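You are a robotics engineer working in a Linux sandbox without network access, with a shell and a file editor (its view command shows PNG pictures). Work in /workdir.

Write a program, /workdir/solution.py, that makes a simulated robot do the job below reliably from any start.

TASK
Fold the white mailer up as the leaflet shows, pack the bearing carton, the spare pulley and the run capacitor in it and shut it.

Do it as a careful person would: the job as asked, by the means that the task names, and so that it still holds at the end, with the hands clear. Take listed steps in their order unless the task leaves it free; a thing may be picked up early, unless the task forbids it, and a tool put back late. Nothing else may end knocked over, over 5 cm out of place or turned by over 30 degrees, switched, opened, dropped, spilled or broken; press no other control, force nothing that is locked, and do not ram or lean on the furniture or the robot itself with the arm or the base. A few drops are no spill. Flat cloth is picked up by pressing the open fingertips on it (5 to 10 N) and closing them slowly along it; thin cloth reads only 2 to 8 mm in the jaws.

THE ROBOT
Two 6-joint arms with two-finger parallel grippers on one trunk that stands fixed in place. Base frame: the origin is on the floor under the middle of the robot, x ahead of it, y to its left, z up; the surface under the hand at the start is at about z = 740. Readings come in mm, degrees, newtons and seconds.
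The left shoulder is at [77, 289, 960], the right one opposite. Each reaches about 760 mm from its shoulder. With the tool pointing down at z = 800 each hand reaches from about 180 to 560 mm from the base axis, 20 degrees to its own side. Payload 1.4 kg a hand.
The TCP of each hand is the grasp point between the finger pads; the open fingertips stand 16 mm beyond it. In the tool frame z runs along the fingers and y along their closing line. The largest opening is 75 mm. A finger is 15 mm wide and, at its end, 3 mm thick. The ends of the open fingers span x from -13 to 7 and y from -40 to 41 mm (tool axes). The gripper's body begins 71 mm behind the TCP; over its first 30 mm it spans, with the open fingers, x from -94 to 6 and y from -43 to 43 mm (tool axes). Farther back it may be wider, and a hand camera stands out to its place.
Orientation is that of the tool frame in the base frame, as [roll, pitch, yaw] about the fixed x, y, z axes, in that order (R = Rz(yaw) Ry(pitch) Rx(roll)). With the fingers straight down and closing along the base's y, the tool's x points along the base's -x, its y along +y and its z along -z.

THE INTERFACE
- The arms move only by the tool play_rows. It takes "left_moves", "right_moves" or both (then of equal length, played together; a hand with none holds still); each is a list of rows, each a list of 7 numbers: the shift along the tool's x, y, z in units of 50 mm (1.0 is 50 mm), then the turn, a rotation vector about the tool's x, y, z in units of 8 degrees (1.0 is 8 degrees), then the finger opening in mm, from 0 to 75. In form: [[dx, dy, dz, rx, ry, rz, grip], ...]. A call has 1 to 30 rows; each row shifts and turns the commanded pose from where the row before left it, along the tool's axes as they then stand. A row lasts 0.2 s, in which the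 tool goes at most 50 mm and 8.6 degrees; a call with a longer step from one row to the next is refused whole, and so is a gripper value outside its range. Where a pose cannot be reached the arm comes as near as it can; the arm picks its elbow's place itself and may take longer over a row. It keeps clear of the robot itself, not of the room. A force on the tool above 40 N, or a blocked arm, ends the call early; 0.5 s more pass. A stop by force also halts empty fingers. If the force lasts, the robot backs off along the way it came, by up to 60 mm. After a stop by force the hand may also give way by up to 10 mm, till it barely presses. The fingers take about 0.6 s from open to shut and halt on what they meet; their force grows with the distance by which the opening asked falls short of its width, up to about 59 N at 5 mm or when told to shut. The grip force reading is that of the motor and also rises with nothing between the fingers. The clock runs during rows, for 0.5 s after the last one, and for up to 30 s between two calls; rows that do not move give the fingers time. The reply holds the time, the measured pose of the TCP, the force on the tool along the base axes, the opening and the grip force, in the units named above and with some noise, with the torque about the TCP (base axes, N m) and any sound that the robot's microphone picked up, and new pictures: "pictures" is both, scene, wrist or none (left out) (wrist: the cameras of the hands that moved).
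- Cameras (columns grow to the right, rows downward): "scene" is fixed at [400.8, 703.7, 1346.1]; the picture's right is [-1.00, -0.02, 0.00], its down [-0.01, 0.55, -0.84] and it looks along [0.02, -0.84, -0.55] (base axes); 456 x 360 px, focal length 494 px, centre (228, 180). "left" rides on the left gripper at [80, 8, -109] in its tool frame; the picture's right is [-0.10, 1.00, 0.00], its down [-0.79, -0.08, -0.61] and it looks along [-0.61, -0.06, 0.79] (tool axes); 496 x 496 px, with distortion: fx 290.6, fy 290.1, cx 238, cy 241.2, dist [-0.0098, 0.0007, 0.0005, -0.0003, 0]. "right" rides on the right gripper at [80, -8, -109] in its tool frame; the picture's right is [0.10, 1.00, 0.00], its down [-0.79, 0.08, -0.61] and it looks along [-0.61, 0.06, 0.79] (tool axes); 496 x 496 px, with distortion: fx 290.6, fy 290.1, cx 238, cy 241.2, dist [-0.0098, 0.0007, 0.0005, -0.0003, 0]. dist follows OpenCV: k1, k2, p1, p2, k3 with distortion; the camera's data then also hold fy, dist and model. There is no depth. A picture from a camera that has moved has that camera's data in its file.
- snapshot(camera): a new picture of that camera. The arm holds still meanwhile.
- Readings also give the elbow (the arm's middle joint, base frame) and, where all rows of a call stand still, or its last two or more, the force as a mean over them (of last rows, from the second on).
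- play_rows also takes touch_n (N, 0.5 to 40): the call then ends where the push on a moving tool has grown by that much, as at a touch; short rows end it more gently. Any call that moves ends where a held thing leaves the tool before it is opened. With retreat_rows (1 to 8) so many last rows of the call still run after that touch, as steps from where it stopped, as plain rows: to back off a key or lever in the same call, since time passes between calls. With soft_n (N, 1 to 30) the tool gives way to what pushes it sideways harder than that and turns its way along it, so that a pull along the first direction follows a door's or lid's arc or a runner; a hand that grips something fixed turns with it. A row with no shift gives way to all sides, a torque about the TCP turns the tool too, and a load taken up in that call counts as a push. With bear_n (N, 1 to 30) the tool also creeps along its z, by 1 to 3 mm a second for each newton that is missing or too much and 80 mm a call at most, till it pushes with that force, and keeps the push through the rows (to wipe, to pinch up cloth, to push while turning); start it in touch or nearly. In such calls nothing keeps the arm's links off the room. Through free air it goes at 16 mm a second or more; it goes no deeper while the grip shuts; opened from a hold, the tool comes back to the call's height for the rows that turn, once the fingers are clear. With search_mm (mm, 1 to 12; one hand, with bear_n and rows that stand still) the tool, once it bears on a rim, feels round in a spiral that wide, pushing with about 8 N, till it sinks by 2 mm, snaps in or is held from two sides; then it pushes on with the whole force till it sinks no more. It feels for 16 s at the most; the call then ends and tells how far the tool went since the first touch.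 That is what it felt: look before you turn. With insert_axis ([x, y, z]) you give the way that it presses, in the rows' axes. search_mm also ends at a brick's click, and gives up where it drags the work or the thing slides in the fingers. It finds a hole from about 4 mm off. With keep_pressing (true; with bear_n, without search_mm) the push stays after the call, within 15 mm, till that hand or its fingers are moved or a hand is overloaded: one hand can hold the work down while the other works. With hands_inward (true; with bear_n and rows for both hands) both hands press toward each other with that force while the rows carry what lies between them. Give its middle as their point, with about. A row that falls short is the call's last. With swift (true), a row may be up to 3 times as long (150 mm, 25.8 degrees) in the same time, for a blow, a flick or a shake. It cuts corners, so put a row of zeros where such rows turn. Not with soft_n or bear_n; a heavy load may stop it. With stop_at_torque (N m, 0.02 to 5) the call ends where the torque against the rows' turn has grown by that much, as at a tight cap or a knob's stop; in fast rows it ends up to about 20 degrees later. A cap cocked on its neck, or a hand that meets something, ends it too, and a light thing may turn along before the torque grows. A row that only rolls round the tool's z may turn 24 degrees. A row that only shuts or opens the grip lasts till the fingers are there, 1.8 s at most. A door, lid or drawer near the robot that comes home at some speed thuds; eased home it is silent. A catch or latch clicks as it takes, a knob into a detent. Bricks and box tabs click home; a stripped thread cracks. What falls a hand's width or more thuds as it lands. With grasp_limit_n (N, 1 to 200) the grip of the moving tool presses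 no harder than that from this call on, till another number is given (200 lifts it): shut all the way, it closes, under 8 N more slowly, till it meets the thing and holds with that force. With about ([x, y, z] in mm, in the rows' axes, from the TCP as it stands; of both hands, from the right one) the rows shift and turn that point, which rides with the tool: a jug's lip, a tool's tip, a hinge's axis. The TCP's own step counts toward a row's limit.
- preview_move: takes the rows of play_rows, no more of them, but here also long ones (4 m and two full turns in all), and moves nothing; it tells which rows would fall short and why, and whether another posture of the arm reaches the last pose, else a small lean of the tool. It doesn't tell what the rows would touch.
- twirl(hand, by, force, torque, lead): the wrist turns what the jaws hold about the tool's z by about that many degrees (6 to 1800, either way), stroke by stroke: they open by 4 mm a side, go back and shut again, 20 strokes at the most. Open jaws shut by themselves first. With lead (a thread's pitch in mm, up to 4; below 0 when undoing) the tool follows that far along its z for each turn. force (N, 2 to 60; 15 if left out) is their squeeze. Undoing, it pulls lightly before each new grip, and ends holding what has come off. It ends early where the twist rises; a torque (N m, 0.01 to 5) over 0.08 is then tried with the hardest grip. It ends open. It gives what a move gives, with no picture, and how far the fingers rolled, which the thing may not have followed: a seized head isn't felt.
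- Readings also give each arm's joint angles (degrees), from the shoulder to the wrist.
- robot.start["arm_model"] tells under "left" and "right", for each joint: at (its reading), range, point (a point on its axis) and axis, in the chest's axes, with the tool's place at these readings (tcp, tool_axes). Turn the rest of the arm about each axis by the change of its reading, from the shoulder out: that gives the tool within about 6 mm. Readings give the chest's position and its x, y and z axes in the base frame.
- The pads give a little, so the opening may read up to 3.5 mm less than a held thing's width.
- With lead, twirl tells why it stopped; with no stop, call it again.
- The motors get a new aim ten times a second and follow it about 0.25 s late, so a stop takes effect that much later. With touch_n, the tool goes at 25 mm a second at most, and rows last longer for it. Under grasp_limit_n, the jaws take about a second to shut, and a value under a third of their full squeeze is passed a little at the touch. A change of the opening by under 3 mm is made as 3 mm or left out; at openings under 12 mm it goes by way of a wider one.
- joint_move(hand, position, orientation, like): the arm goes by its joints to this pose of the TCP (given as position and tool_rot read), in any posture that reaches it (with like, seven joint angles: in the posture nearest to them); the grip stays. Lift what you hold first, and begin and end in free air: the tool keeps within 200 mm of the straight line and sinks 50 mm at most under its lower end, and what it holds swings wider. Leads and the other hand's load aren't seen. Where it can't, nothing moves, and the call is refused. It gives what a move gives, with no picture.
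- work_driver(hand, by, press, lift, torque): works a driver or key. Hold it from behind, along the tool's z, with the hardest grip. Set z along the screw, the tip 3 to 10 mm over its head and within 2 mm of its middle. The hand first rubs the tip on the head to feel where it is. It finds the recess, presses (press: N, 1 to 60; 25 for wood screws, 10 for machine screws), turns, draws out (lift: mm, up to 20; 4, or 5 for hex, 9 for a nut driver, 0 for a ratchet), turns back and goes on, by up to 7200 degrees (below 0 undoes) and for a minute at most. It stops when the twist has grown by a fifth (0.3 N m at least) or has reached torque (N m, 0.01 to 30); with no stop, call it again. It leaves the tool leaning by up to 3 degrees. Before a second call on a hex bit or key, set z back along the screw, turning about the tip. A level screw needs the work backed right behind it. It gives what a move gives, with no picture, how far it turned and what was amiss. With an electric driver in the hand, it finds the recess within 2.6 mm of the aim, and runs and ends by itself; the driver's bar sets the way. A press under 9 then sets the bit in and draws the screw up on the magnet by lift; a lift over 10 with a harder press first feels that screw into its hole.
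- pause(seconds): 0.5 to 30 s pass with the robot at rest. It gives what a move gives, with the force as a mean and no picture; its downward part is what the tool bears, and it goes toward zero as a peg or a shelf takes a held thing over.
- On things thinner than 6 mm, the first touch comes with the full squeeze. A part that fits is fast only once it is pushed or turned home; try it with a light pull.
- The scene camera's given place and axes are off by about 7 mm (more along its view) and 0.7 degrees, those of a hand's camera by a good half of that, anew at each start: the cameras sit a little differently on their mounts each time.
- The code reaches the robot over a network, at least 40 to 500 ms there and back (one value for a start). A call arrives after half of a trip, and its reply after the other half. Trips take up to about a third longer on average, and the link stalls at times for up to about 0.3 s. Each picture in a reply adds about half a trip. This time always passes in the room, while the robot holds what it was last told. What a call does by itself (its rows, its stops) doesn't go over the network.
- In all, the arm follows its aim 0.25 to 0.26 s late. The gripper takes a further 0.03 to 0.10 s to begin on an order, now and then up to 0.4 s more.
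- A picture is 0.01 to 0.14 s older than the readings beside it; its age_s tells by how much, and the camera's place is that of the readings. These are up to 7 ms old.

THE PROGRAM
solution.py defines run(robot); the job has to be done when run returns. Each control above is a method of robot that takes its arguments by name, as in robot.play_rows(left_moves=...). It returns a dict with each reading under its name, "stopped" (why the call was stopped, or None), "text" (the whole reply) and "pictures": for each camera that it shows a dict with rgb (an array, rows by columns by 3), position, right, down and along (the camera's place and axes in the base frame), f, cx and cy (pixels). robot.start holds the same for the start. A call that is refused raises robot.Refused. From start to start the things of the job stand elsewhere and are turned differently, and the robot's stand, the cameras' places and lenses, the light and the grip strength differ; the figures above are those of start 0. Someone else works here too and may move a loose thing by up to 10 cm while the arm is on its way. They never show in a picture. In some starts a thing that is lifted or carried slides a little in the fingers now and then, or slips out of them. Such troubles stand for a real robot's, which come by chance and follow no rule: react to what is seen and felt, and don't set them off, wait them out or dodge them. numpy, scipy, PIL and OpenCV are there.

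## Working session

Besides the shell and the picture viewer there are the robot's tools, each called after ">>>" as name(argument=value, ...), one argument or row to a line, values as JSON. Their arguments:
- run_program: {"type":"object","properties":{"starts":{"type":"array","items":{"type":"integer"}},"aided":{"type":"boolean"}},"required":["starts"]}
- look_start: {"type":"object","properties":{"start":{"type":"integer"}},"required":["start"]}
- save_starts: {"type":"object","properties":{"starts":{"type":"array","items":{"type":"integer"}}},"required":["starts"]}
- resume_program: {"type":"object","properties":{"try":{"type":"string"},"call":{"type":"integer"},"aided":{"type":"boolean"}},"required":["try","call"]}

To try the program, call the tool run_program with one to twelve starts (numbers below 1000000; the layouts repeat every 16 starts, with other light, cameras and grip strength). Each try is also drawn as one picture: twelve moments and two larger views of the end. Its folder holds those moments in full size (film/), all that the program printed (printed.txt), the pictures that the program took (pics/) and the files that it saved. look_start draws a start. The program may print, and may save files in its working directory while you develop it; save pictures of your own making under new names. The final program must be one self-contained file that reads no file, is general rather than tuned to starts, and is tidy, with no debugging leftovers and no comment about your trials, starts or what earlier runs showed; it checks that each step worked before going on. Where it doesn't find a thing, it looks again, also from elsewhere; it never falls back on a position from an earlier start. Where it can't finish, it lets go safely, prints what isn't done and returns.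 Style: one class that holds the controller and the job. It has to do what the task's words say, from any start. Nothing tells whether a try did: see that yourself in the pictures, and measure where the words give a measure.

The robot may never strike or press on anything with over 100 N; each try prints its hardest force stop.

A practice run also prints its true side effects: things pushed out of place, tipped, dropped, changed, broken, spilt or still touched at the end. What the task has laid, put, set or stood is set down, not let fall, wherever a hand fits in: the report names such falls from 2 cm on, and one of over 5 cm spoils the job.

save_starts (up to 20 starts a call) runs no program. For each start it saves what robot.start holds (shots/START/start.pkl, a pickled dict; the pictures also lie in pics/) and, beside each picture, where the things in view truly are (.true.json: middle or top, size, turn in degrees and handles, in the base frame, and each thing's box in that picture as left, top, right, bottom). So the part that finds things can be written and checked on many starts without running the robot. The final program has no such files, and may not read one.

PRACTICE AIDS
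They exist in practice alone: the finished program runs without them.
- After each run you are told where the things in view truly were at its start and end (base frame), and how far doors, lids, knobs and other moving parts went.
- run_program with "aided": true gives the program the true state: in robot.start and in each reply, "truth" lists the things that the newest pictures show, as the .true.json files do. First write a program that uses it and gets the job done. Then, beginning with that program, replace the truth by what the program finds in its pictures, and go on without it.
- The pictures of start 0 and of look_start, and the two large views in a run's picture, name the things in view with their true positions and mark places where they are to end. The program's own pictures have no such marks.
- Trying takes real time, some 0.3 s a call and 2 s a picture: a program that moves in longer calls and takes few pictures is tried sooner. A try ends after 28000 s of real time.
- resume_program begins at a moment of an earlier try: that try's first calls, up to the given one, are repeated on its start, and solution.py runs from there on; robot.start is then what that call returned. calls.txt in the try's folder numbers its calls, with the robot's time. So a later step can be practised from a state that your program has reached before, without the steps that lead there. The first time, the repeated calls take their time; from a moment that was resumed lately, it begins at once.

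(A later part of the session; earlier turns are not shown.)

```bash
cd /workdir; ls; ls w; wc -l w/*.py
```

```text
pics
runs
shots
solution.py
start0
w
all_left.png
all_right.png
all_scene.png
cal.pkl
cal0.py
cal1.py
cal2.py
ctl.py
e1.py
e10.py
e11.py
e12.py
e13.py
e14.py
e2.py
e3.py
e4.py
e5.py
e6.py
e7.py
e8.py
e9.py
fit0.py
fit1.py
k0.py
k1.py
kin.py
lib.py
lib0.py
m.py
mk.sh
o.sh
o2.py
o3.py
ortho.png
ortho.py
outline.pkl
s0.png
show.py
t.py
t2.py
v.png
vis.py
   25 w/cal0.py
   17 w/cal1.py
    7 w/cal2.py
  228 w/ctl.py
   18 w/e1.py
    6 w/e10.py
   15 w/e11.py
   15 w/e12.py
    9 w/e13.py
    7 w/e14.py
   21 w/e2.py
    6 w/e3.py
   16 w/e4.py
   12 w/e5.py
   17 w/e6.py
   18 w/e7.py
   18 w/e8.py
   24 w/e9.py
   80 w/fit0.py
   68 w/fit1.py
   15 w/k0.py
   15 w/k1.py
   38 w/kin.py
  213 w/lib.py
   38 w/lib0.py
   12 w/m.py
   14 w/o2.py
   15 w/o3.py
   28 w/ortho.py
   12 w/show.py
    9 w/t.py
   17 w/t2.py
   74 w/vis.py
 1127 total
```

```bash
cd /workdir; cat w/kin.py w/vis.py
```

```text
import numpy as np, cv2, pickle, time
from scipy.spatial.transform import Rotation as Rot
np.set_printoptions(precision=1,suppress=True,linewidth=200)
def rpy(a): return Rot.from_euler('xyz',a,degrees=True).as_matrix()
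def rv(v): return cv2.Rodrigues(np.radians(np.asarray(v,float)))[0]
def logR(R): return Rot.from_matrix(R).as_rotvec(degrees=True)
def Rx(a): c,s=np.cos(np.radians(a)),np.sin(np.radians(a)); return np.array([[1,0,0],[0,c,-s],[0,s,c]])
def Ry(a): c,s=np.cos(np.radians(a)),np.sin(np.radians(a)); return np.array([[c,0,s],[0,1,0],[-s,0,c]])
def Rz(a): c,s=np.cos(np.radians(a)),np.sin(np.radians(a)); return np.array([[c,-s,0],[s,c,0],[0,0,1]])
DOWN=np.diag([-1.,1,-1]); R0=np.array([[0,0,1.],[0,1,0],[-1,0,0]])
SG={'left':1,'right':-1}
LO=np.array([-148,-88,-75,-88,-88,-118.]); HI=np.array([148,118,85,88,88,118.])
def ori(yaw=0,pitch=0,side=0,roll=0):
    return Rz(yaw)@Ry(-pitch)@Rx(side)@DOWN@Rz(roll)
def qread(h,a):
    s=SG[h]; return np.array([-s*a[0],a[1],a[3]-90,a[4],s*(a[5]-90),-s*a[6]])
def fk(h,q,allp=False):
    R=Rz(q[0]); S=np.array([60,300*SG[h],960.])+R@[20,0,0]
    R=R@Ry(q[1]); E=S+R@[0,0,264]
    R=R@Ry(q[2]); F=E+R@[245,0,60]
    R=R@Ry(q[3]); W=F+R@[74,0,0]
    R=R@Rz(q[4])@Rx(q[5])@R0; p=W+R@[44,0,166.3]
    return (p,R,S,E,F,W) if allp else (p,R)
def ik(h,p,R):
    W=p-R@[44,0,166.3]-np.array([60,300*SG[h],960.])
    yaw=np.degrees(np.arctan2(W[1],W[0])); M=Rz(-yaw)@R@R0.T
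    b=np.degrees(np.arcsin(np.clip(M[1,0],-1,1))); ph=np.arctan2(-M[2,0],M[0,0])
    if ph<-np.pi/2: ph+=2*np.pi
    g=np.degrees(np.arctan2(-M[1,2],M[1,1]))
    r=np.hypot(W[0],W[1])-20-74*np.cos(ph); z=W[2]+74*np.sin(ph); d=np.hypot(r,z); L=252.24
    c=(d*d-264**2-L*L)/(2*264*L); e=np.arccos(np.clip(c,-1,1))
    q2=np.degrees(np.arctan2(r,z)-np.arctan2(L*np.sin(e),264+L*np.cos(e))); q3=np.degrees(e)-76.24
    q=np.array([yaw,q2,q3,np.degrees(ph)-q2-q3,b,g])
    return q,min(np.min(q-LO),np.min(HI-q),(514-d)/2)
def jac(h,q,p):
    _,R,S,E,F,W=fk(h,q,True); ay=Rz(q[0])[:,1]
    A=np.array([[0,0,1],ay,ay,ay,np.cross((W-F)/74,ay),R[:,2]]); O=np.array([[60,300*SG[h],0],S,E,F,W,W])
    return np.c_[np.cross(A,p-O)/1000,A]
from scipy.ndimage import map_coordinates
from scipy.optimize import least_squares
TABLE=740.; CARD=3.
OUTLINE=[[(11,-121.6),(89,-121.6)],[(92,-119.6),(119.5,-117.7),(144.5,-104.3),(144.5,-66)],[(146,-60.4),(156,-60.4)],[(158,-56.4),(223.9,-53.2),(223.9,-43)],[(223.9,-19),(223.9,19)],[(223.9,43),(223.9,53.2),(158,56.4)],[(156,60.4),(146,60.4)],[(144.5,66),(144.5,104.6),(119.8,118.2),(96,120)],[(96,128.2),(106.5,135),(117.5,146),(126.2,157.7),(136.1,173.5),(136.1,211.8),(84,230.3)],[(77.6,239),(77.6,273),(74.8,283.5),(67,291.3),(56.5,294.2),(0,294.2)]]
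CREASES=[[(0,-59),(85,-59)],[(0,59),(85,59)],[(0,121.9),(78,121.9)],[(0,237),(75,237)],[(90,-115),(90,-66)],[(90,66),(90,115)],[(82,130),(82,228)]]
def along(lines,step):
    P=[];N=[]
    for line in lines:
        for a,b in zip(np.array(line,float),np.array(line[1:],float)):
            l=np.linalg.norm(b-a); d=(b-a)/l
            for t in np.linspace(2.5,l-2.5,max(1,int(l/step))):
                for s in (1,-1): P.append([s*(a+d*t)[0],(a+d*t)[1],0]); N.append([s*d[1],-d[0],0])
    return np.array(P),np.array(N)
EP,EN=along(OUTLINE,4); CP,CN=along(CREASES,5)
def camR(p):
    U,_,V=np.linalg.svd(np.c_[p['right'],p['down'],p['along']]); return U@V
def project(p,t,R,P):
    d=(P-t)@R; z=np.maximum(d[...,2],1); x=d[...,0]/z; y=d[...,1]/z
    if 'dist' in p:
        k=p['dist']; r2=np.minimum(x*x+y*y,4); s=1+k[0]*r2+k[1]*r2*r2
        x,y=x*s+2*k[2]*x*y+k[3]*(r2+2*x*x), y*s+k[2]*(r2+2*y*y)+2*k[3]*x*y
    return np.stack([p['f']*x+p['cx'],p.get('fy',p['f'])*y+p['cy']],-1)
def fit_blank(p,t,R,ranges=(45,30,18,10,5,3,3),sd=(10,4)):
    """camera pose (t,R) in the frame of the flat blank's top face"""
    im=cv2.GaussianBlur(p['rgb'].astype('f4'),(0,0),0.7); t0,Ra=t,R; pw=1/np.repeat(sd,3)**2.
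    for rg in ranges:
        P,N=(np.r_[EP,CP],np.r_[EN,CN]) if rg<=5 else (EP,EN)
        uv=project(p,t,R,P); tn=project(p,t,R,P+np.cross([0,0,1],N))-uv; tn/=np.linalg.norm(tn,axis=1)[:,None]+1e-9
        n=np.c_[tn[:,1],-tn[:,0]]; n*=np.sign(np.sum(n*(project(p,t,R,P+N)-uv),1))[:,None]
        s=np.arange(-rg-4,rg+4.01,0.5); Q=uv[:,None,None]+n[:,None,None]*s[None,:,None,None]+tn[:,None,None]*np.array([-1.5,0,1.5])[:,None]
        r,b=[map_coordinates(im[...,c],[Q[...,1],Q[...,0]],order=1,cval=np.nan).mean(-1) for c in (0,2)]
        gr=b[:,7:-9]-b[:,9:-7]; bi=b[:,2:-14]; bo=b[:,16:]; ro=r[:,16:]; ri=r[:,2:-14]
        ok=(ro/(bo+1)>1.3*ri/(bi+1))&(bi>1.3*bo)&(ro>0.45*ri)&(gr>6); k=len(EP)
        gr[k:]=(b[k:,:-16]+b[k:,16:])/2-(b[k:,8:-8]+b[k:,6:-10]+b[k:,10:-6])/3
        ok[k:]=((b[k:].min(1)>0.75*b[k:].max(1))&(b[k:].min(1)>75))[:,None]&(gr[k:]>3)
        gr=np.nan_to_num(gr); sc=gr*ok; k=np.clip(sc.argmax(1),1,sc.shape[1]-2); i=np.arange(len(P))
        a_,b_,c_=[gr[i,k+j] for j in(-1,0,1)]
        e=s[8:-8][k]+0.5*np.clip((a_-c_)/(2*(a_-2*b_+c_)-1e-6),-1,1); good=sc.max(1)>0
        if good.sum()<15: return None
        tgt=(uv+n*e[:,None])[good]; P=P[good]; n=n[good]
        for it in range(4):
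            res=lambda x:np.sum((project(p,t+x[:3],rv(x[3:])@R,P)-tgt)*n,1)
            r0=res(np.zeros(6)); J=np.array([(res(d*1e-3)-r0)/1e-3 for d in np.eye(6)]).T
            w=1/(1+(r0/max(0.5,rg/6))**2); H=J.T@(J*w[:,None]); x0=np.r_[t-t0,logR(R@Ra.T)]; lam=pw*rg**2/3
            x=-np.linalg.solve(H+np.diag(lam),J.T@(w*r0)+lam*x0); t=t+x[:3]; R=rv(x[3:])@R
    return dict(t=t,R=R,H=H,n=int((abs(r0)<0.8).sum()),m=float(np.median(abs(r0))))
MASSES=((1.47,1),(0.98,2),(0.47,3),(0.4,4),(0.7,5))
def wrist_torque(h,q):
    p,R,S,E,F,W=fk(h,q,True); ay=Rz(q[0])[:,1]; a5=np.cross((W-F)/74,ay); c=W+R@[5,0,75]
    m=lambda r,a:9.81e-3*np.cross(r,[0,0,-1])@a
    return np.array([0,0,0,0.7*m(c-F,ay)+0.6*m(W-F,ay),0.7*m(c-W,a5),0])
# x: mount shift(3) mount turn(3) joint offsets(6) base shift(3) base tilt(2) sag(2)
CAL_MEAN=np.r_[np.zeros(17),0.8,1.7]; CAL_SD=np.r_[2,2,2.5,.5,.5,.5,1.5,1.,1.,4,2,2,15,15,10,.7,.7,.3,.4]
def true_pose(h,q,x):
    p,R=fk(h,q+x[6:12]+np.r_[0,0,0,x[17:19],0]*wrist_torque(h,q)); B=np.array([60,300*SG[h],920.]); Q=rv([x[15],x[16],0])
    return Q@(p-B)+B+x[12:15],Q@R
def read_q(h,p,R,x):
    B=np.array([60,300*SG[h],920.]); Q=rv([x[15],x[16],0]); q=ik(h,Q.T@(p-B-x[12:15])+B,Q.T@R)[0]-x[6:12]
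    return q-np.r_[0,0,0,x[17:19],0]*wrist_torque(h,q)
def cam_pose(h,q,x,mount):
    p,R=true_pose(h,q,x); return p+R@(mount[0]+x[:3]),R@mount[1]@rv(x[3:6])
def solve_cal(views,mounts,X,box):
    """views: (hand,q,fit). returns X, box"""
    W=[]
    for h,q,f in views:
        Cv=np.linalg.inv(f['H']/1.0+1e-6*np.eye(6))+np.diag([.5,.5,.5,.1,.1,.1])**2; W.append(np.linalg.cholesky(np.linalg.inv(Cv)).T)
    def res(z):
        out=[(z[:19]-CAL_MEAN)/CAL_SD,(z[19:38]-CAL_MEAN)/CAL_SD]; Rb=Rz(z[40]); c=np.r_[z[38:40],TABLE+CARD]
        for (h,q,f),w in zip(views,W):
            t,R=cam_pose(h,q,z[:19] if h=='left' else z[19:38],mounts[h])
            out.append(w@np.r_[Rb.T@(t-c)-f['t'],logR(Rb.T@R@f['R'].T)])
        return np.concatenate(out)
    r=least_squares(res,np.r_[X['left'],X['right'],box],loss='soft_l1',f_scale=2,x_scale=np.r_[CAL_SD,CAL_SD,5,5,1],max_nfev=15); z=r.x
    return {'left':z[:19],'right':z[19:38]},z[38:],np.linalg.norm(r.fun[38:].reshape(-1,6),axis=1)
```

```bash
cd /workdir; cat w/ctl.py
```

```text
import re
HANDS=('left','right'); KP=np.array([65,75,60,13,11,8.])
class C:
    def __init__(s,robot):
        s.r=robot; s.last=robot.start; s.n=0; s.log=[]; s.verbose=True; s.out=open('out.txt','w',buffering=1)
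        s.X={h:CAL_MEAN.copy() for h in HANDS}; s.cq={h:s.q(h) for h in HANDS}; s.grip={h:75. for h in HANDS}; s.mount={}; s.box=None; s.ref=None; s.views=[]; s.hist=[]; s.want={}; s.force={h:np.zeros(3) for h in HANDS}
        for h in HANDS:
            p=robot.start.get('pictures',{}).get(h)
            if p is not None: pt,Rt=s.meas(h); s.mount[h]=(Rt.T@(p['position']-pt),Rt.T@camR(p))
        s.cmd={h:s.meas(h) for h in HANDS}
    def say(s,*a): print(*a,file=s.out)
    def meas(s,h): return np.array(s.last[h+'_position'],float),rpy(s.last[h+'_tool_rot'])
    def q(s,h): return ik(h,*s.meas(h))[0]
    def pose(s,h): return true_pose(h,s.q(h),s.X[h])
    def aim(s,h): return s.want[h] if h in s.want else true_pose(h,ik(h,*s.cmd[h])[0],s.X[h])
    def B(s,P): return Rz(s.box[2])@np.asarray(P,float)+[s.box[0],s.box[1],TABLE]
    def iB(s,P): return Rz(-s.box[2])@(P-[s.box[0],s.box[1],TABLE])
    def tip(s,h,off=(0,0,16)): p,R=s.pose(h); return s.iB(p+R@off)
    def keep(s):
        pickle.dump({k:getattr(s,k) for k in ('X','cmd','grip','mount','box','n','views','want','force','ref')},open(f'st{s.n}.pkl','wb'))
    def load(s,f): s.__dict__.update(pickle.load(open(f,'rb')))
    def play(s,opt={},**paths):
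        n=max(len(v) for v in paths.values()); paths={h:list(p)+[p[-1]]*(n-len(p)) for h,p in paths.items()}; i=0; s.slip=False; s.halt=None
        while i<n:
            rows={}
            for h,path in paths.items():
                out=[]; p0,R0=s.cmd[h]
                for p,R,g,*F in path[i:i+27]:
                    s.want[h]=(p,R); q=read_q(h,p,R,s.X[h]); s.force[h]=F[0] if F else np.zeros(3)
                    if F: pp,RR=fk(h,q); q=q+np.degrees(jac(h,q,pp+RR@(F[1] if len(F)>1 else np.array([0,0,16])))[:,:3]@F[0]/KP)
                    p,R=fk(h,q); w=logR(R0.T@R); k=int(max(1,np.ceil(np.linalg.norm(p-p0)/48),np.ceil(np.linalg.norm(w)/8.4))); d=(p-p0)/k
                    for j in range(k): out.append([float(x) for x in (*(R0.T@d/50),*(w/8/k),g)]); R0=R0@rv(w/k)
                    p0,R0=p,R
                rows[h+'_moves']=out; s.cmd[h]=(p0,R0); s.grip[h]=g
            m=max(map(len,rows.values())); extra=m-len(path[i:i+27])
            for v in rows.values(): v+=[[0]*6+v[-1][6:]]*(m-len(v))
            s.last=s.r.play_rows(**rows,**opt); s.n+=1; i0=i; i+=27
            txt=[l for l in s.last['text'].split('\n') if not l.startswith(('left_','right_','time','chest','left joints','right joints','stops so far'))]
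            if txt: s.say('TXT',s.n,txt)
            if s.last['stopped'] or 'out of reach' in s.last['text']:
                for h in paths: s.cmd[h]=s.meas(h); s.want.pop(h); s.force[h]=np.zeros(3)
                if 'left the tool' in s.last['text']: s.slip=True; i=min(n-1,i0+max(0,int(re.search(r'row (\d+)',s.last['text'])[1])-1-extra))
                else: s.halt=s.last['text']; break
        if s.verbose:
          for h in paths:
            p,R=s.pose(h); s.say(s.n,h[0],'tip',s.tip(h),'err',Rz(-s.box[2])@(p-s.aim(h)[0]),'F',Rz(-s.box[2])@np.array(s.last[h+'_ft_force']),'g',s.last[h+'_finger_gap'])
        s.keep()
        return s.last
    def line(s,h,p,R=None,g=None,step=30,astep=7,frm=None):
        p0,R0=frm[:2] if frm else s.aim(h); p=np.array(p,float); R=R0 if R is None else R; g=(frm[2] if frm else s.grip[h]) if g is None else g
        w=logR(R0.T@R); n=int(max(1,np.ceil(np.linalg.norm(p-p0)/step),np.ceil(np.linalg.norm(w)/astep)))
        return [(p0+(p-p0)*t,R0@rv(w*t),g) for t in np.arange(1,n+1)/n]
    def jline(s,h,p,R,g=None):
        q0=ik(h,*s.cmd[h])[0]; q1=read_q(h,np.array(p,float),R,s.X[h]); g=s.grip[h] if g is None else g
        for n in range(1,200):
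            P=[fk(h,q0+(q1-q0)*t) for t in np.arange(n+1)/n]
            if all(np.linalg.norm(a[0]-b[0])<40 and np.linalg.norm(logR(a[1].T@b[1]))<8 for a,b in zip(P,P[1:])): break
        return [(*true_pose(h,q0+(q1-q0)*t,s.X[h]),g) for t in np.arange(1,n+1)/n]
    def go(s,h,p,R=None,g=None,step=30,hold=0,**opt):
        P=s.line(h,p,R,g,step); return s.play(opt,**{h:P+P[-1:]*hold})
    def jgo(s,h,p,R,g=None,**opt): return s.play(opt,**{h:s.jline(h,p,R,g)})
    def snap(s,cam,name=None):
        r=s.r.snapshot(camera=cam); s.n+=1; s.keep()
        s.log.append(dict(cam=cam,pic=r['pictures'][cam],read={k:v for k,v in s.last.items() if k not in('pictures','truth')},truth=r.get('truth'),name=name,n=s.n))
        if r.get('truth') and s.verbose: s.angles(r['truth'])
        return r['pictures'][cam]
    def angles(s,t):
        T=things(t); s.say('   #',s.n,T.get('white mailer',{}).get('centre'),T.get('white mailer',{}).get('yaw'),T.get('white mailer',{}).get('tilt'),' '.join(''.join(w[0] for w in n.split())+f"={x['now']:.0f}" for n,x in sorted(T.items()) if 'now' in x and abs(x['now'])>0.6))
    def save(s): pickle.dump(s.hist,open('hist.pkl','wb')); pickle.dump(s.log,open('log.pkl','wb'))
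    def margin(s,h,p,R):
        q=read_q(h,p,R,s.X[h]); return ik(h,*fk(h,q))[1] if ik(h,p,R)[1]>-10 else -10
    def view(s,h,pic):
        Rb=Rz(s.box[2]); t,R=cam_pose(h,s.q(h),s.X[h],s.mount[h])
        f=fit_blank(pic,s.iB(t)-[0,0,CARD],Rb.T@R)
        if f: s.say('view',h,f['n'],round(f['m'],2))
        if f and f['n']>70 and f['m']<0.5:
            s.views.append((h,s.q(h),f)); s.X,s.box,r=solve_cal(s.views,s.mount,s.X,s.box); return r
    def calibrate(s):
        v=s.verbose; s.verbose=False
        park={'left':([280,380,950],ori(0)),'right':([280,-400,950],ori(0))}
        for h in HANDS: s.view(h,s.r.start['pictures'][h])
        s.play(**{h:s.jline(h,*park[h]) for h in HANDS})
        for h in ('right','left'):
            ctr=s.B([0,30,0]); az=np.degrees(np.arctan2(ctr[1]-300*SG[h],ctr[0]-60))
            for roll,pitch,side in ((-90,0,0),(-60,-10,25),(-40,15,-25),(0,-20,0),(0,15,0),(45,-10,-25),(60,15,20),(90,0,0)):
                best=None
                for dp in (0,10,20,30):
                  for dist in (270,240,300):
                    for sh in (0,-40,40,-80):
                        R=ori(az,pitch+dp,side,roll); cam=ctr+Rz(az)@[sh,0,0]-R@np.array([-0.42,0,0.9])*dist; p=cam-R@[80,0,-109]
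                        if best is None and s.margin(h,p,R)>6 and p[2]>820 and cam[0]>215 and p[0]>200: best=(p,R)
                if best: s.jgo(h,*best); r=s.view(h,s.snap(h))
            s.jgo(h,*park[h])
        s.say('cal',s.X,s.box,solve_cal(s.views,s.mount,s.X,s.box)[2]); s.keep(); s.verbose=v; s.say('n',s.n)
def things(t):
    if isinstance(t,dict): t=t.get('things',t)
    return {x['name'].replace('white mailer ',''):x for x in t}
def bori(c,az,pitch=0,side=0,roll=0): return ori(c.box[2]+az,pitch,side,roll)
def tipto(c,h,P,R=None,g=None,off=(0,0,16),j=False,**k):
    R=c.aim(h)[1] if R is None else R
    return (c.jgo if j else c.go)(h,c.B(P)-R@off,R,g,**k)
def tippath(c,h,pts,off=(0,0,16),step=10,**opt):
    P=[]; f=(*c.aim(h),c.grip[h])
    for x in pts:
        R=x[1] if len(x)>1 and x[1] is not None else f[1]
        P+=c.line(h,c.B(x[0])-R@off,R,x[2] if len(x)>2 else None,step=step,frm=f); f=P[-1]
    return c.play(opt,**{h:P})
def fpath(c,h,pts,off=(0,0,16),step=8,**opt):
    """pts: (P,F[,R[,g]]) in box frame"""
    P=[]; f=(*c.aim(h),c.grip[h]); F0=c.force[h]
    for x in pts:
        R=x[2] if len(x)>2 and x[2] is not None else f[1]; F1=Rz(c.box[2])@np.array(x[1],float)
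        st=min(step,max(1e-3,np.linalg.norm(c.B(x[0])-R@off-f[0]))/max(1,np.ceil(np.linalg.norm(F1-F0)/2.5))*1.001)
        L=c.line(h,c.B(x[0])-R@off,R,x[3] if len(x)>3 else None,step=st,frm=f,astep=5); n=max(len(L),int(np.ceil(np.linalg.norm(F1-F0)/2.5))); L=L+L[-1:]*(n-len(L))
        P+=[(*l,F0+(F1-F0)*(i+1)/n) for i,l in enumerate(L)]; f=P[-1]; F0=F1
    return c.play(opt,**{h:P})

UP=np.array([0,0,1.]); Z3=np.zeros(3)
def body_pts(h,p,R,g=75):
    q=ik(h,p,R)[0]; _,_,S,E,F,W=fk(h,q,True)
    L=np.array([[x,y,z] for x in(-94,6) for y in(-43,43) for z in(-71,-101)]+[[x,y*(g/2+26),-55] for x in(-70,6) for y in(-1,1)]+[[80,0,-109],[-44,0,-130]])
    return np.r_[p+L@R.T,[W,F]],np.r_[np.zeros(12),18,32,40,40]
def clear(h,p,R,g=75):
    P,r=body_pts(h,p,R,g); d=np.maximum(np.abs(P-[60,0,875])-[120,410,22],0)
    return min((np.linalg.norm(d,axis=1)-r).min()-15,(P[:,2]-r).min()-TABLE)
def score(c,h,W): return min(min(c.margin(h,w[0],w[1]),clear(h,w[0],w[1],w[2])/2) for w in W)
def interp(keys,step=8,astep=5,fstep=3,gstep=8):
    out=[]
    for a,b in zip(keys,keys[1:]):
        w=logR(a[1].T@b[1]); n=int(max(1,*np.ceil([np.linalg.norm(b[0]-a[0])/step,np.linalg.norm(w)/astep,np.linalg.norm(b[3]-a[3])/fstep,abs(b[2]-a[2])/gstep])))
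        for t in np.arange(1,n+1)/n: out.append((a[0]+(b[0]-a[0])*t,a[1]@rv(w*t),a[2]+(b[2]-a[2])*t,a[3]+(b[3]-a[3])*t,b[4]))
    return out
def cur(c,h,g=None): return (*c.aim(h),c.grip[h] if g is None else g,c.force[h],np.array([0,0,16.]))
def run_keys(c,h,keys,shut=False,g0=None,hold=0,step=8,**opt):
    P=interp([cur(c,h,g0)]+keys,step); P+=P[-1:]*hold
    if shut: P=[(p,R,0,F,o) for p,R,g,F,o in P]
    return c.play(opt,**{h:P})
class Crease:
    def __init__(s,c,o,er,flip,psi): s.c=c; s.o=np.array(o,float); s.er=np.array(er,float); s.flip=flip; s.psi=psi; s.ax=np.cross(s.er,UP)
    def key(s,r,z,phi,g,P=0,N2=0):
        """inner fingertip at (r,z), rolled by phi"""
        c=s.c; x=s.flip*s.ax; R=np.c_[x,np.cross(-UP,x),-UP]; sg=np.sign(R[:,1]@s.er); R=Rz(c.box[2])@rv(s.ax*phi)@R@Ry(s.psi)
        off=np.array([-3+7*np.clip(s.psi/-5,-1,1),-sg*(g/2+3*np.clip(phi/10,0,1)),16])
        return (c.B(s.o+s.er*r+UP*z)-R@off,R,g,-UP*P,off*[1,1-2*N2/max(P,1e-6),1])
def see(c,h,m=''):
    c.snap(h); G=c.last[h+'_finger_gap']; c.say(m,'gap',G,c.last[h+'_grasp_force'],'tips',c.tip(h,(-3,G/2,16)),c.tip(h,(-3,-G/2,16)),'F',Rz(-c.box[2])@c.last[h+'_ft_force']); c.angles(c.log[-1]['truth'])
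    T=things(c.log[-1]['truth']); track(c,T); return T
def track(c,T):
    m=T.get('white mailer')
    if m is None: return
    now=np.r_[m['centre'][:2],m['yaw']]
    if getattr(c,'ref',None) is None: c.ref=c.box-now
    c.box=now+c.ref
def look(c,h):
    c.snap(h); T=things(c.log[-1]['truth']); track(c,T); return T
def wait(c,h,n=3,g=None,**opt): return c.play(opt,**{h:[cur(c,h,g)]*n})
def pick_crease(c,h,o,er,spots,psis=(0,10,-10,20,-20)):
    best=None
    for t in spots:
      for flip in (1,-1):
        for psi in psis:
            K=Crease(c,np.array(o)+t*np.cross(er,UP),er,flip,psi)
            sc=min(score(c,h,[K.key(-8,3,-2,75),K.key(-8,3,45,62),K.key(-65,3,35,75),K.key(-65,3,35,10)]),12)-abs(psi)*0.3
            if best is None or sc>best[0]: best=(sc,K,t,flip,psi)
    c.say('pick',best[0],best[2:]); return best[1]
def ratchet(c,h,K,L,a0,name,top=45,G=14,P=20,dbg=False):
    ex,ez=L*np.cos(np.radians(a0))+1.5*np.sin(np.radians(a0)),L*np.sin(np.radians(a0))
    d=75-ex-4.5; phi0=-2.3 if a0<7 else 0 if a0<14 else 2; N2=2.5*(a0<7)
    run_keys(c,h,[K.key(-d,ez+15,phi0,75),K.key(-d,4,phi0,75),K.key(-d,3,phi0,75,P,N2)],hold=1)
    wait(c,h,1,0,grasp_limit_n=G); wait(c,h,2)
    if dbg: see(c,h,'shut')
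    g=c.last[h+'_finger_gap']
    if g<ex-8: run_keys(c,h,[K.key(-d,4,phi0,75),K.key(-d,50,5,75)],g0=75); return see(c,h,'missed').get(name,{}).get('now',0)
    d=max(g-ex,0); s=ez-g*np.sin(np.radians(phi0))
    def gap(phi):
        gs=np.arange(5,g+0.1,0.5); cs,sn=np.cos(np.radians(phi)),np.sin(np.radians(phi))
        return gs[np.argmin(abs(np.hypot(gs*cs-s*sn-d,gs*sn+s*cs)-L))]
    for a,b in ((phi0,25),(25,top)) if dbg else ((phi0,top),):
        run_keys(c,h,[K.key(-d,3,p,gap(p),P) for p in np.linspace(a,b,7)[1:]],shut=True,g0=gap(a)); see(c,h,f'roll {b} d {d:.0f} pred {gap(b)}')
    run_keys(c,h,[K.key(-d,3,p,gap(p),P) for p in np.linspace(top,min(top,25),4)[1:]],shut=True,g0=gap(top))
    run_keys(c,h,[K.key(-d,3,20,75,P),K.key(-d,6,10,75,0),K.key(-d,50,5,75,0)],g0=gap(25))
    return see(c,h,'rest').get(name,{}).get('now',0)
def cs(a): return np.cos(np.radians(a)),np.sin(np.radians(a))
def close_fold(c,h,K,L,a0,name,goal,P=20,top=48):
    ex,ez=L*cs(a0)[0]+1.5*cs(a0)[1],L*cs(a0)[1]; d=min(75-ex-4,L+3)
    amax=min(goal,90+top+np.degrees(np.arcsin(min(1,(d*cs(top)[0]-3)/L))) if d>25 else 128)
    run_keys(c,h,[K.key(-d,ez+12,2,75),K.key(-d,4,2,75),K.key(-d,3,2,75,P)],hold=1); W=[]
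    for a in np.linspace(a0,amax,14)[1:]:
        phi=np.clip((a-max(a0,45))*1.0,2,top); b=a-phi
        g=d*cs(phi)[0]+(L*cs(b)[0]+1.5*cs(b)[1] if b<90 else (1.5+d*cs(phi)[1]*cs(b)[0])/cs(b)[1])+1.5*cs(phi)[1]
        W.append(K.key(-d,3,phi,min(g,75),P))
    run_keys(c,h,W,hold=2,grasp_limit_n=20); see(c,h,f'fold d {d:.0f} to {amax:.0f} g {g:.0f}')
    run_keys(c,h,[K.key(-d,3,top-10,45,P),K.key(-d,3,10,75,P),K.key(-d,6,2,75,0),K.key(-d,L+15,2,75,0)])
    return see(c,h,'rest').get(name,{}).get('now',0)
def fold_flat(c,h,K,L,a,name,rest):
    for i in range(9):
        if a>=rest-3: break
        a=ratchet(c,h,K,L,a,name,top=20 if a<3 else 48) if a<27 else close_fold(c,h,K,L,a,name,(rest+8.3)/0.59+3)
    return a

TIP=np.array([-3,0,16.])
def grip_key(c,P,n,z,flip,g,F=Z3,side=0,box=None):
    """fingertips at P (box frame), closing along n, pointing along z; side=+-1: the finger on the +-n side is at P"""
    n=np.array(n,float); z=np.array(z,float); z=z/np.linalg.norm(z); n=n-z*(n@z); y=flip*n/np.linalg.norm(n); b=c.box if box is None else box; Rb=Rz(b[2]); R=Rb@np.c_[np.cross(y,z),y,z]
    off=TIP+[0,side*flip*g/2,0]
    return (Rb@np.array(P,float)+[b[0],b[1],TABLE]-R@off,R,g,Rb@np.array(F,float),off)
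def best_of(c,h,cands,make,pen=lambda *a:0):
    sc=[min(score(c,h,make(*a)),12)-pen(*a) for a in cands]; i=int(np.argmax(sc)); c.say('best',round(sc[i],1),cands[i]); return cands[i]
def goto(c,h,key,lift=60,**opt):
    p,R=c.aim(h); run_keys(c,h,[(p+UP*lift,R,c.grip[h],Z3,TIP)],step=30); c.jgo(h,*key[:3],**opt)
def lean(pitch,side=0): return Rx(pitch)@Ry(side)@-UP
def move_box(c,h,to,fw=84):
    mk=lambda X,f,sd,g=0,z=42,box=None:grip_key(c,[X,-59-z*cs(fw)[0],z],[0,1,0],Rx(90-fw)@lean(0,sd),f,g,box=box)
    a=best_of(c,h,[(X,f,sd) for X in(40,-40) for f in(1,-1) for sd in(0,15,-15,30,-30)],lambda *a:[mk(*a),mk(*a,box=to)],lambda X,f,sd:abs(sd)/10)
    goto(c,h,mk(*a,40,90),20); run_keys(c,h,[mk(*a,40),mk(*a,0)],hold=2,grasp_limit_n=40)
    run_keys(c,h,[mk(*a,box=c.box+(to-c.box)*t) for t in (.25,.5,.75,1)],hold=2,step=10); c.box=np.array(to,float)
    run_keys(c,h,[mk(*a,40),mk(*a,40,90)]); return see(c,h,'moved')
def raise_back(c,h,s,a0,e0,p0,a1):
    """grasp the standing back ear, tool pitched p0, and turn the back wall from a0 to a1"""
    def mk(a,g,up=0,e=90,F=Z3):
        Rw=Rx(a); Re=Ry(-s*(e-90)); z=Rw@Re@Rx(-a0)@lean(p0)
        return grip_key(c,np.array([90*s,59,1.5])+Rw@Re@[0,27,34]-z*up,Rw@Re@[1,0,0],z,f,g,F)
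    for f in (1,-1):
        if (Rz(-c.box[2])@mk(a0,0)[1])[1,0]<0: break
    c.say('score',score(c,h,[mk(a0,40),mk(a1,0)]))
    run_keys(c,h,[mk(a0,40,55,e0)],step=20); run_keys(c,h,[mk(a0,40,0,e0),mk(a0,0,0,e0)],hold=2,grasp_limit_n=200); see(c,h,'ear')
    run_keys(c,h,[mk(a,0,F=[0,0,-2]) for a in np.linspace(a0,a1,10)],hold=2); see(c,h,'raised')
    return mk
```

View /workdir/start0/pics/000_scene.png

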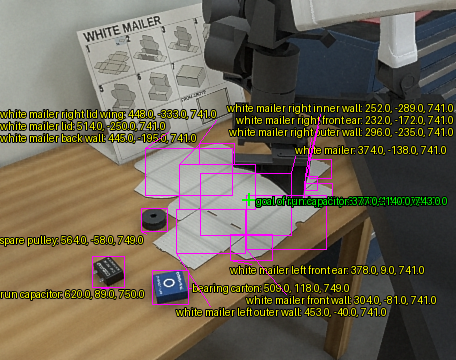

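```bash
cd /workdir; cat w/e14.py w/e13.py w/o.sh w/show.py w/mk.sh; ls runs runs/021_start0 runs/021_start0/film; cat shots/0/pics/000_scene.true.json | head -c 5000
```

```text
def run(robot):
    c=C(robot); c.load('/workdir/runs/020_start0/st102.pkl'); h='right'; c.verbose=False; c.box=c.ref+[381,-145,-130]
    move_box(c,h,np.array([390,-140,-100.]))
    K=pick_crease(c,h,[90,82,0],[1,0,0],(0,))
    goto(c,h,K.key(-16,100,0,75),20)
    a=fold_flat(c,h,K,54.5,0,'right back ear',84)
    c.say('n',c.n); c.save()
def run(robot):
    c=C(robot); c.load('/workdir/runs/019_start0/st87.pkl'); h='right'; c.verbose=False; c.box=c.ref+[373,-135,-129]
    K=pick_crease(c,h,[0,-59,0],[0,-1,0],(-40,),(0,))
    fold_flat(c,h,K,62.6,58,'front wall',92)
    for s,nm in ((1,'right'),(-1,'left')):
        K=pick_crease(c,h,[90*s,85,0],[s,0,0],(0,))
        p,R=c.aim(h); c.go(h,p+[0,0,30]); c.jgo(h,*K.key(-16,100,0,75)[:3])
        fold_flat(c,h,K,54.5,0,nm+' back ear',86)
    c.save()
cat $(ls -d /workdir/runs/* | tail -1)/out.txt | sed 's/  */ /g; s/\[ /[/g' | cut -c1-${1:-220}
import sys,pickle,glob,numpy as np,cv2
from PIL import Image
run=sorted(glob.glob('/workdir/runs/*'))[-1] if sys.argv[1]=='-' else glob.glob(f'/workdir/runs/{sys.argv[1]}*')[0]
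L=pickle.load(open(run+'/log.pkl','rb')); sel=[int(a) for a in sys.argv[2:]]
ims=[]
for l in L:
    if sel and l['n'] not in sel: continue
    im=l['pic']['rgb']; im=im[::-1,::-1] if l['cam']!='scene' else im
    im=cv2.resize(np.ascontiguousarray(im[100:] if l['cam']!='scene' else im),(496,396)); cv2.putText(im,f"{l['n']}{l['cam'][0]}",(5,20),0,0.7,(255,255,0),2); ims.append(im)
k=min(len(ims),3 if len(ims)!=4 else 2)
while len(ims)%k: ims.append(ims[0]*0)
Image.fromarray(np.vstack([np.hstack(ims[i:i+k]) for i in range(0,len(ims),k)])).save('/workdir/w/v.png')
cd /workdir; cat w/kin.py w/vis.py w/ctl.py "$@" > solution.py
runs:
002_start4
003_start0
003_start4
004_start0
005_start0
006_start0
007_start0
008_start0
009_start0
010_start0
011_start0
012_start0
013_start0
014_start0
015_start0
016_start0
017_start0
018_start0
019_start0
020_start0
021_start0

runs/021_start0:
calls.txt
film
film.png
hist.pkl
log.pkl
out.txt
pics
printed.txt
solution.py
st103.pkl
st104.pkl
st105.pkl
st106.pkl
st107.pkl
st108.pkl
st109.pkl
st110.pkl
st111.pkl
st112.pkl
st113.pkl
st114.pkl
st115.pkl
st116.pkl
st117.pkl
st118.pkl
st119.pkl
st120.pkl
st121.pkl
st122.pkl
st123.pkl
st124.pkl
st125.pkl
st126.pkl
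st127.pkl
st128.pkl
st129.pkl
st130.pkl
st131.pkl
st132.pkl
st133.pkl
st134.pkl
st135.pkl
st136.pkl
st137.pkl
st138.pkl
st139.pkl
st140.pkl
st141.pkl
st142.pkl
st143.pkl
st144.pkl
st145.pkl
st146.pkl
st147.pkl
st148.pkl
st149.pkl
st150.pkl
st151.pkl
st152.pkl
st153.pkl
st154.pkl
st155.pkl
st156.pkl
st157.pkl
st158.pkl
st159.pkl
st160.pkl
st161.pkl
st162.pkl
st163.pkl
st164.pkl
st165.pkl
st166.pkl
st167.pkl
st168.pkl
st169.pkl
st170.pkl

runs/021_start0/film:
00_135s.png
01_145s.png
02_167s.png
03_177s.png
04_190s.png
05_200s.png
06_226s.png
07_241s.png
08_256s.png
09_270s.png
10_303s.png
11_318s.png
{"time_s": 0.0, "things": [{"name": "white mailer", "centre": [374.0, -138.0, 741.0], "size": [186.0, 118.0, 3.0], "yaw": -129.0, "tilt": 0, "foot_top_z": [740.0, 743.0], "box": [200, 173, 291, 235]}, {"name": "bearing carton", "centre": [509.0, 118.0, 749.0], "size": [50.0, 50.0, 18.0], "yaw": 107.0, "tilt": 0, "foot_top_z": [740.0, 758.0], "box": [152, 270, 188, 304]}, {"name": "white mailer inside", "top": [377.0, -140.0, 743.0], "size": [142.0, 91.0], "yaw": -129.0}, {"name": "spare pulley", "centre": [564.0, -58.0, 749.0], "size": [48.0, 48.0, 19.0], "yaw": -30.0, "tilt": 0, "foot_top_z": [740.0, 759.0], "box": [141, 208, 167, 231]}, {"name": "run capacitor", "centre": [620.0, 89.0, 750.0], "size": [48.0, 40.0, 20.0], "yaw": -49.0, "tilt": 0, "foot_top_z": [740.0, 760.0], "box": [92, 256, 124, 287]}, {"name": "white mailer right outer wall", "centre": [296.0, -235.0, 741.0], "moves": "turns", "axis": [-0.78, 0.63, 0.0], "pivot": [316.0, -210.0, 741.0], "now": -0.0, "shut_open": [90.0, 0.0], "box": [305, 176, 317, 190]}, {"name": "white mailer back wall", "centre": [445.0, -195.0, 741.0], "moves": "turns", "axis": [-0.63, -0.78, 0.0], "pivot": [420.0, -175.0, 741.0], "now":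 -0.0, "shut_open": [90.0, 0.0], "box": [179, 164, 255, 209]}, {"name": "white mailer left front ear", "centre": [378.0, 9.0, 741.0], "handles": [[394.0, 22.0, 741.0]], "moves": "turns", "axis": [0.78, -0.63, 0.0], "pivot": [360.0, -10.0, 741.0], "now": -0.0, "shut_open": [90.0, 0.0], "box": [230, 234, 272, 260]}, {"name": "white mailer right back ear", "centre": [371.0, -284.0, 741.0], "handles": [[355.0, -298.0, 741.0]], "moves": "turns", "axis": [-0.78, 0.63, 0.0], "pivot": [389.0, -265.0, 741.0], "now": 0.0, "shut_open": [90.0, 0.0]}, {"name": "white mailer right wall top", "centre": [274.0, -262.0, 741.0], "moves": "turns", "axis": [-0.78, 0.63, 0.0], "pivot": [276.0, -259.0, 741.0], "now": 0.0, "shut_open": [90.0, 0.0]}, {"name": "white mailer front wall", "centre": [304.0, -81.0, 741.0], "moves": "turns", "axis": [0.63, 0.78, 0.0], "pivot": [328.0, -101.0, 741.0], "now": 0.0, "shut_open": [90.0, 0.0], "box": [246, 195, 326, 249]}, {"name": "white mailer right front ear", "centre": [232.0, -172.0, 741.0], "handles": [[222.0, -191.0, 741.0]], "moves": "turns", "axis": [-0.78, 0.63, 0.0], "pivot": [247.0, -150.0, 741.0], "now": -0.0, "shut_open": [90.0, 0.0], "box": [304, 183, 332, 204]}, {"name": "white mailer right inner wall", "centre": [252.0, -289.0, 741.0], "handles": [[238.0, -307.0, 741.0]], "moves": "turns", "axis": [-0.78, 0.63, 0.0], "pivot": [272.0, -265.0, 741.0], "now": 0.0, "shut_open": [90.0, 0.0], "box": [309, 159, 331, 178]}, {"name": "white mailer left outer wall", "centre": [453.0, -40.0, 741.0], "moves": "turns", "axis": [0.78, -0.63, 0.0], "pivot": [433.0, -65.0, 741.0], "now": -0.0, "shut_open": [90.0, 0.0], "box": [176, 209, 245, 253]}, {"name": "white mailer lid", "centre": [514.0, -250.0, 741.0], "moves": "turns", "axis": [-0.63, -0.78, 0.0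], "pivot": [469.0, -214.0, 741.0], "now": -0.0, "shut_open": [90.0, 0.0], "box": [145, 148, 232, 195]}, {"name": "white mailer right lid wing", "centre": [448.0, -333.0, 741.0], "handles": [[443.0, -358.0, 741.0]], "moves": "turns", "axis": [-0.78, 0.63, 0.0], "pivot": [461.0, -313.0, 741.0], "now": 0.0, "shut_open": [90.0, 0.0], "box": [199, 143, 234, 164]}]}
```

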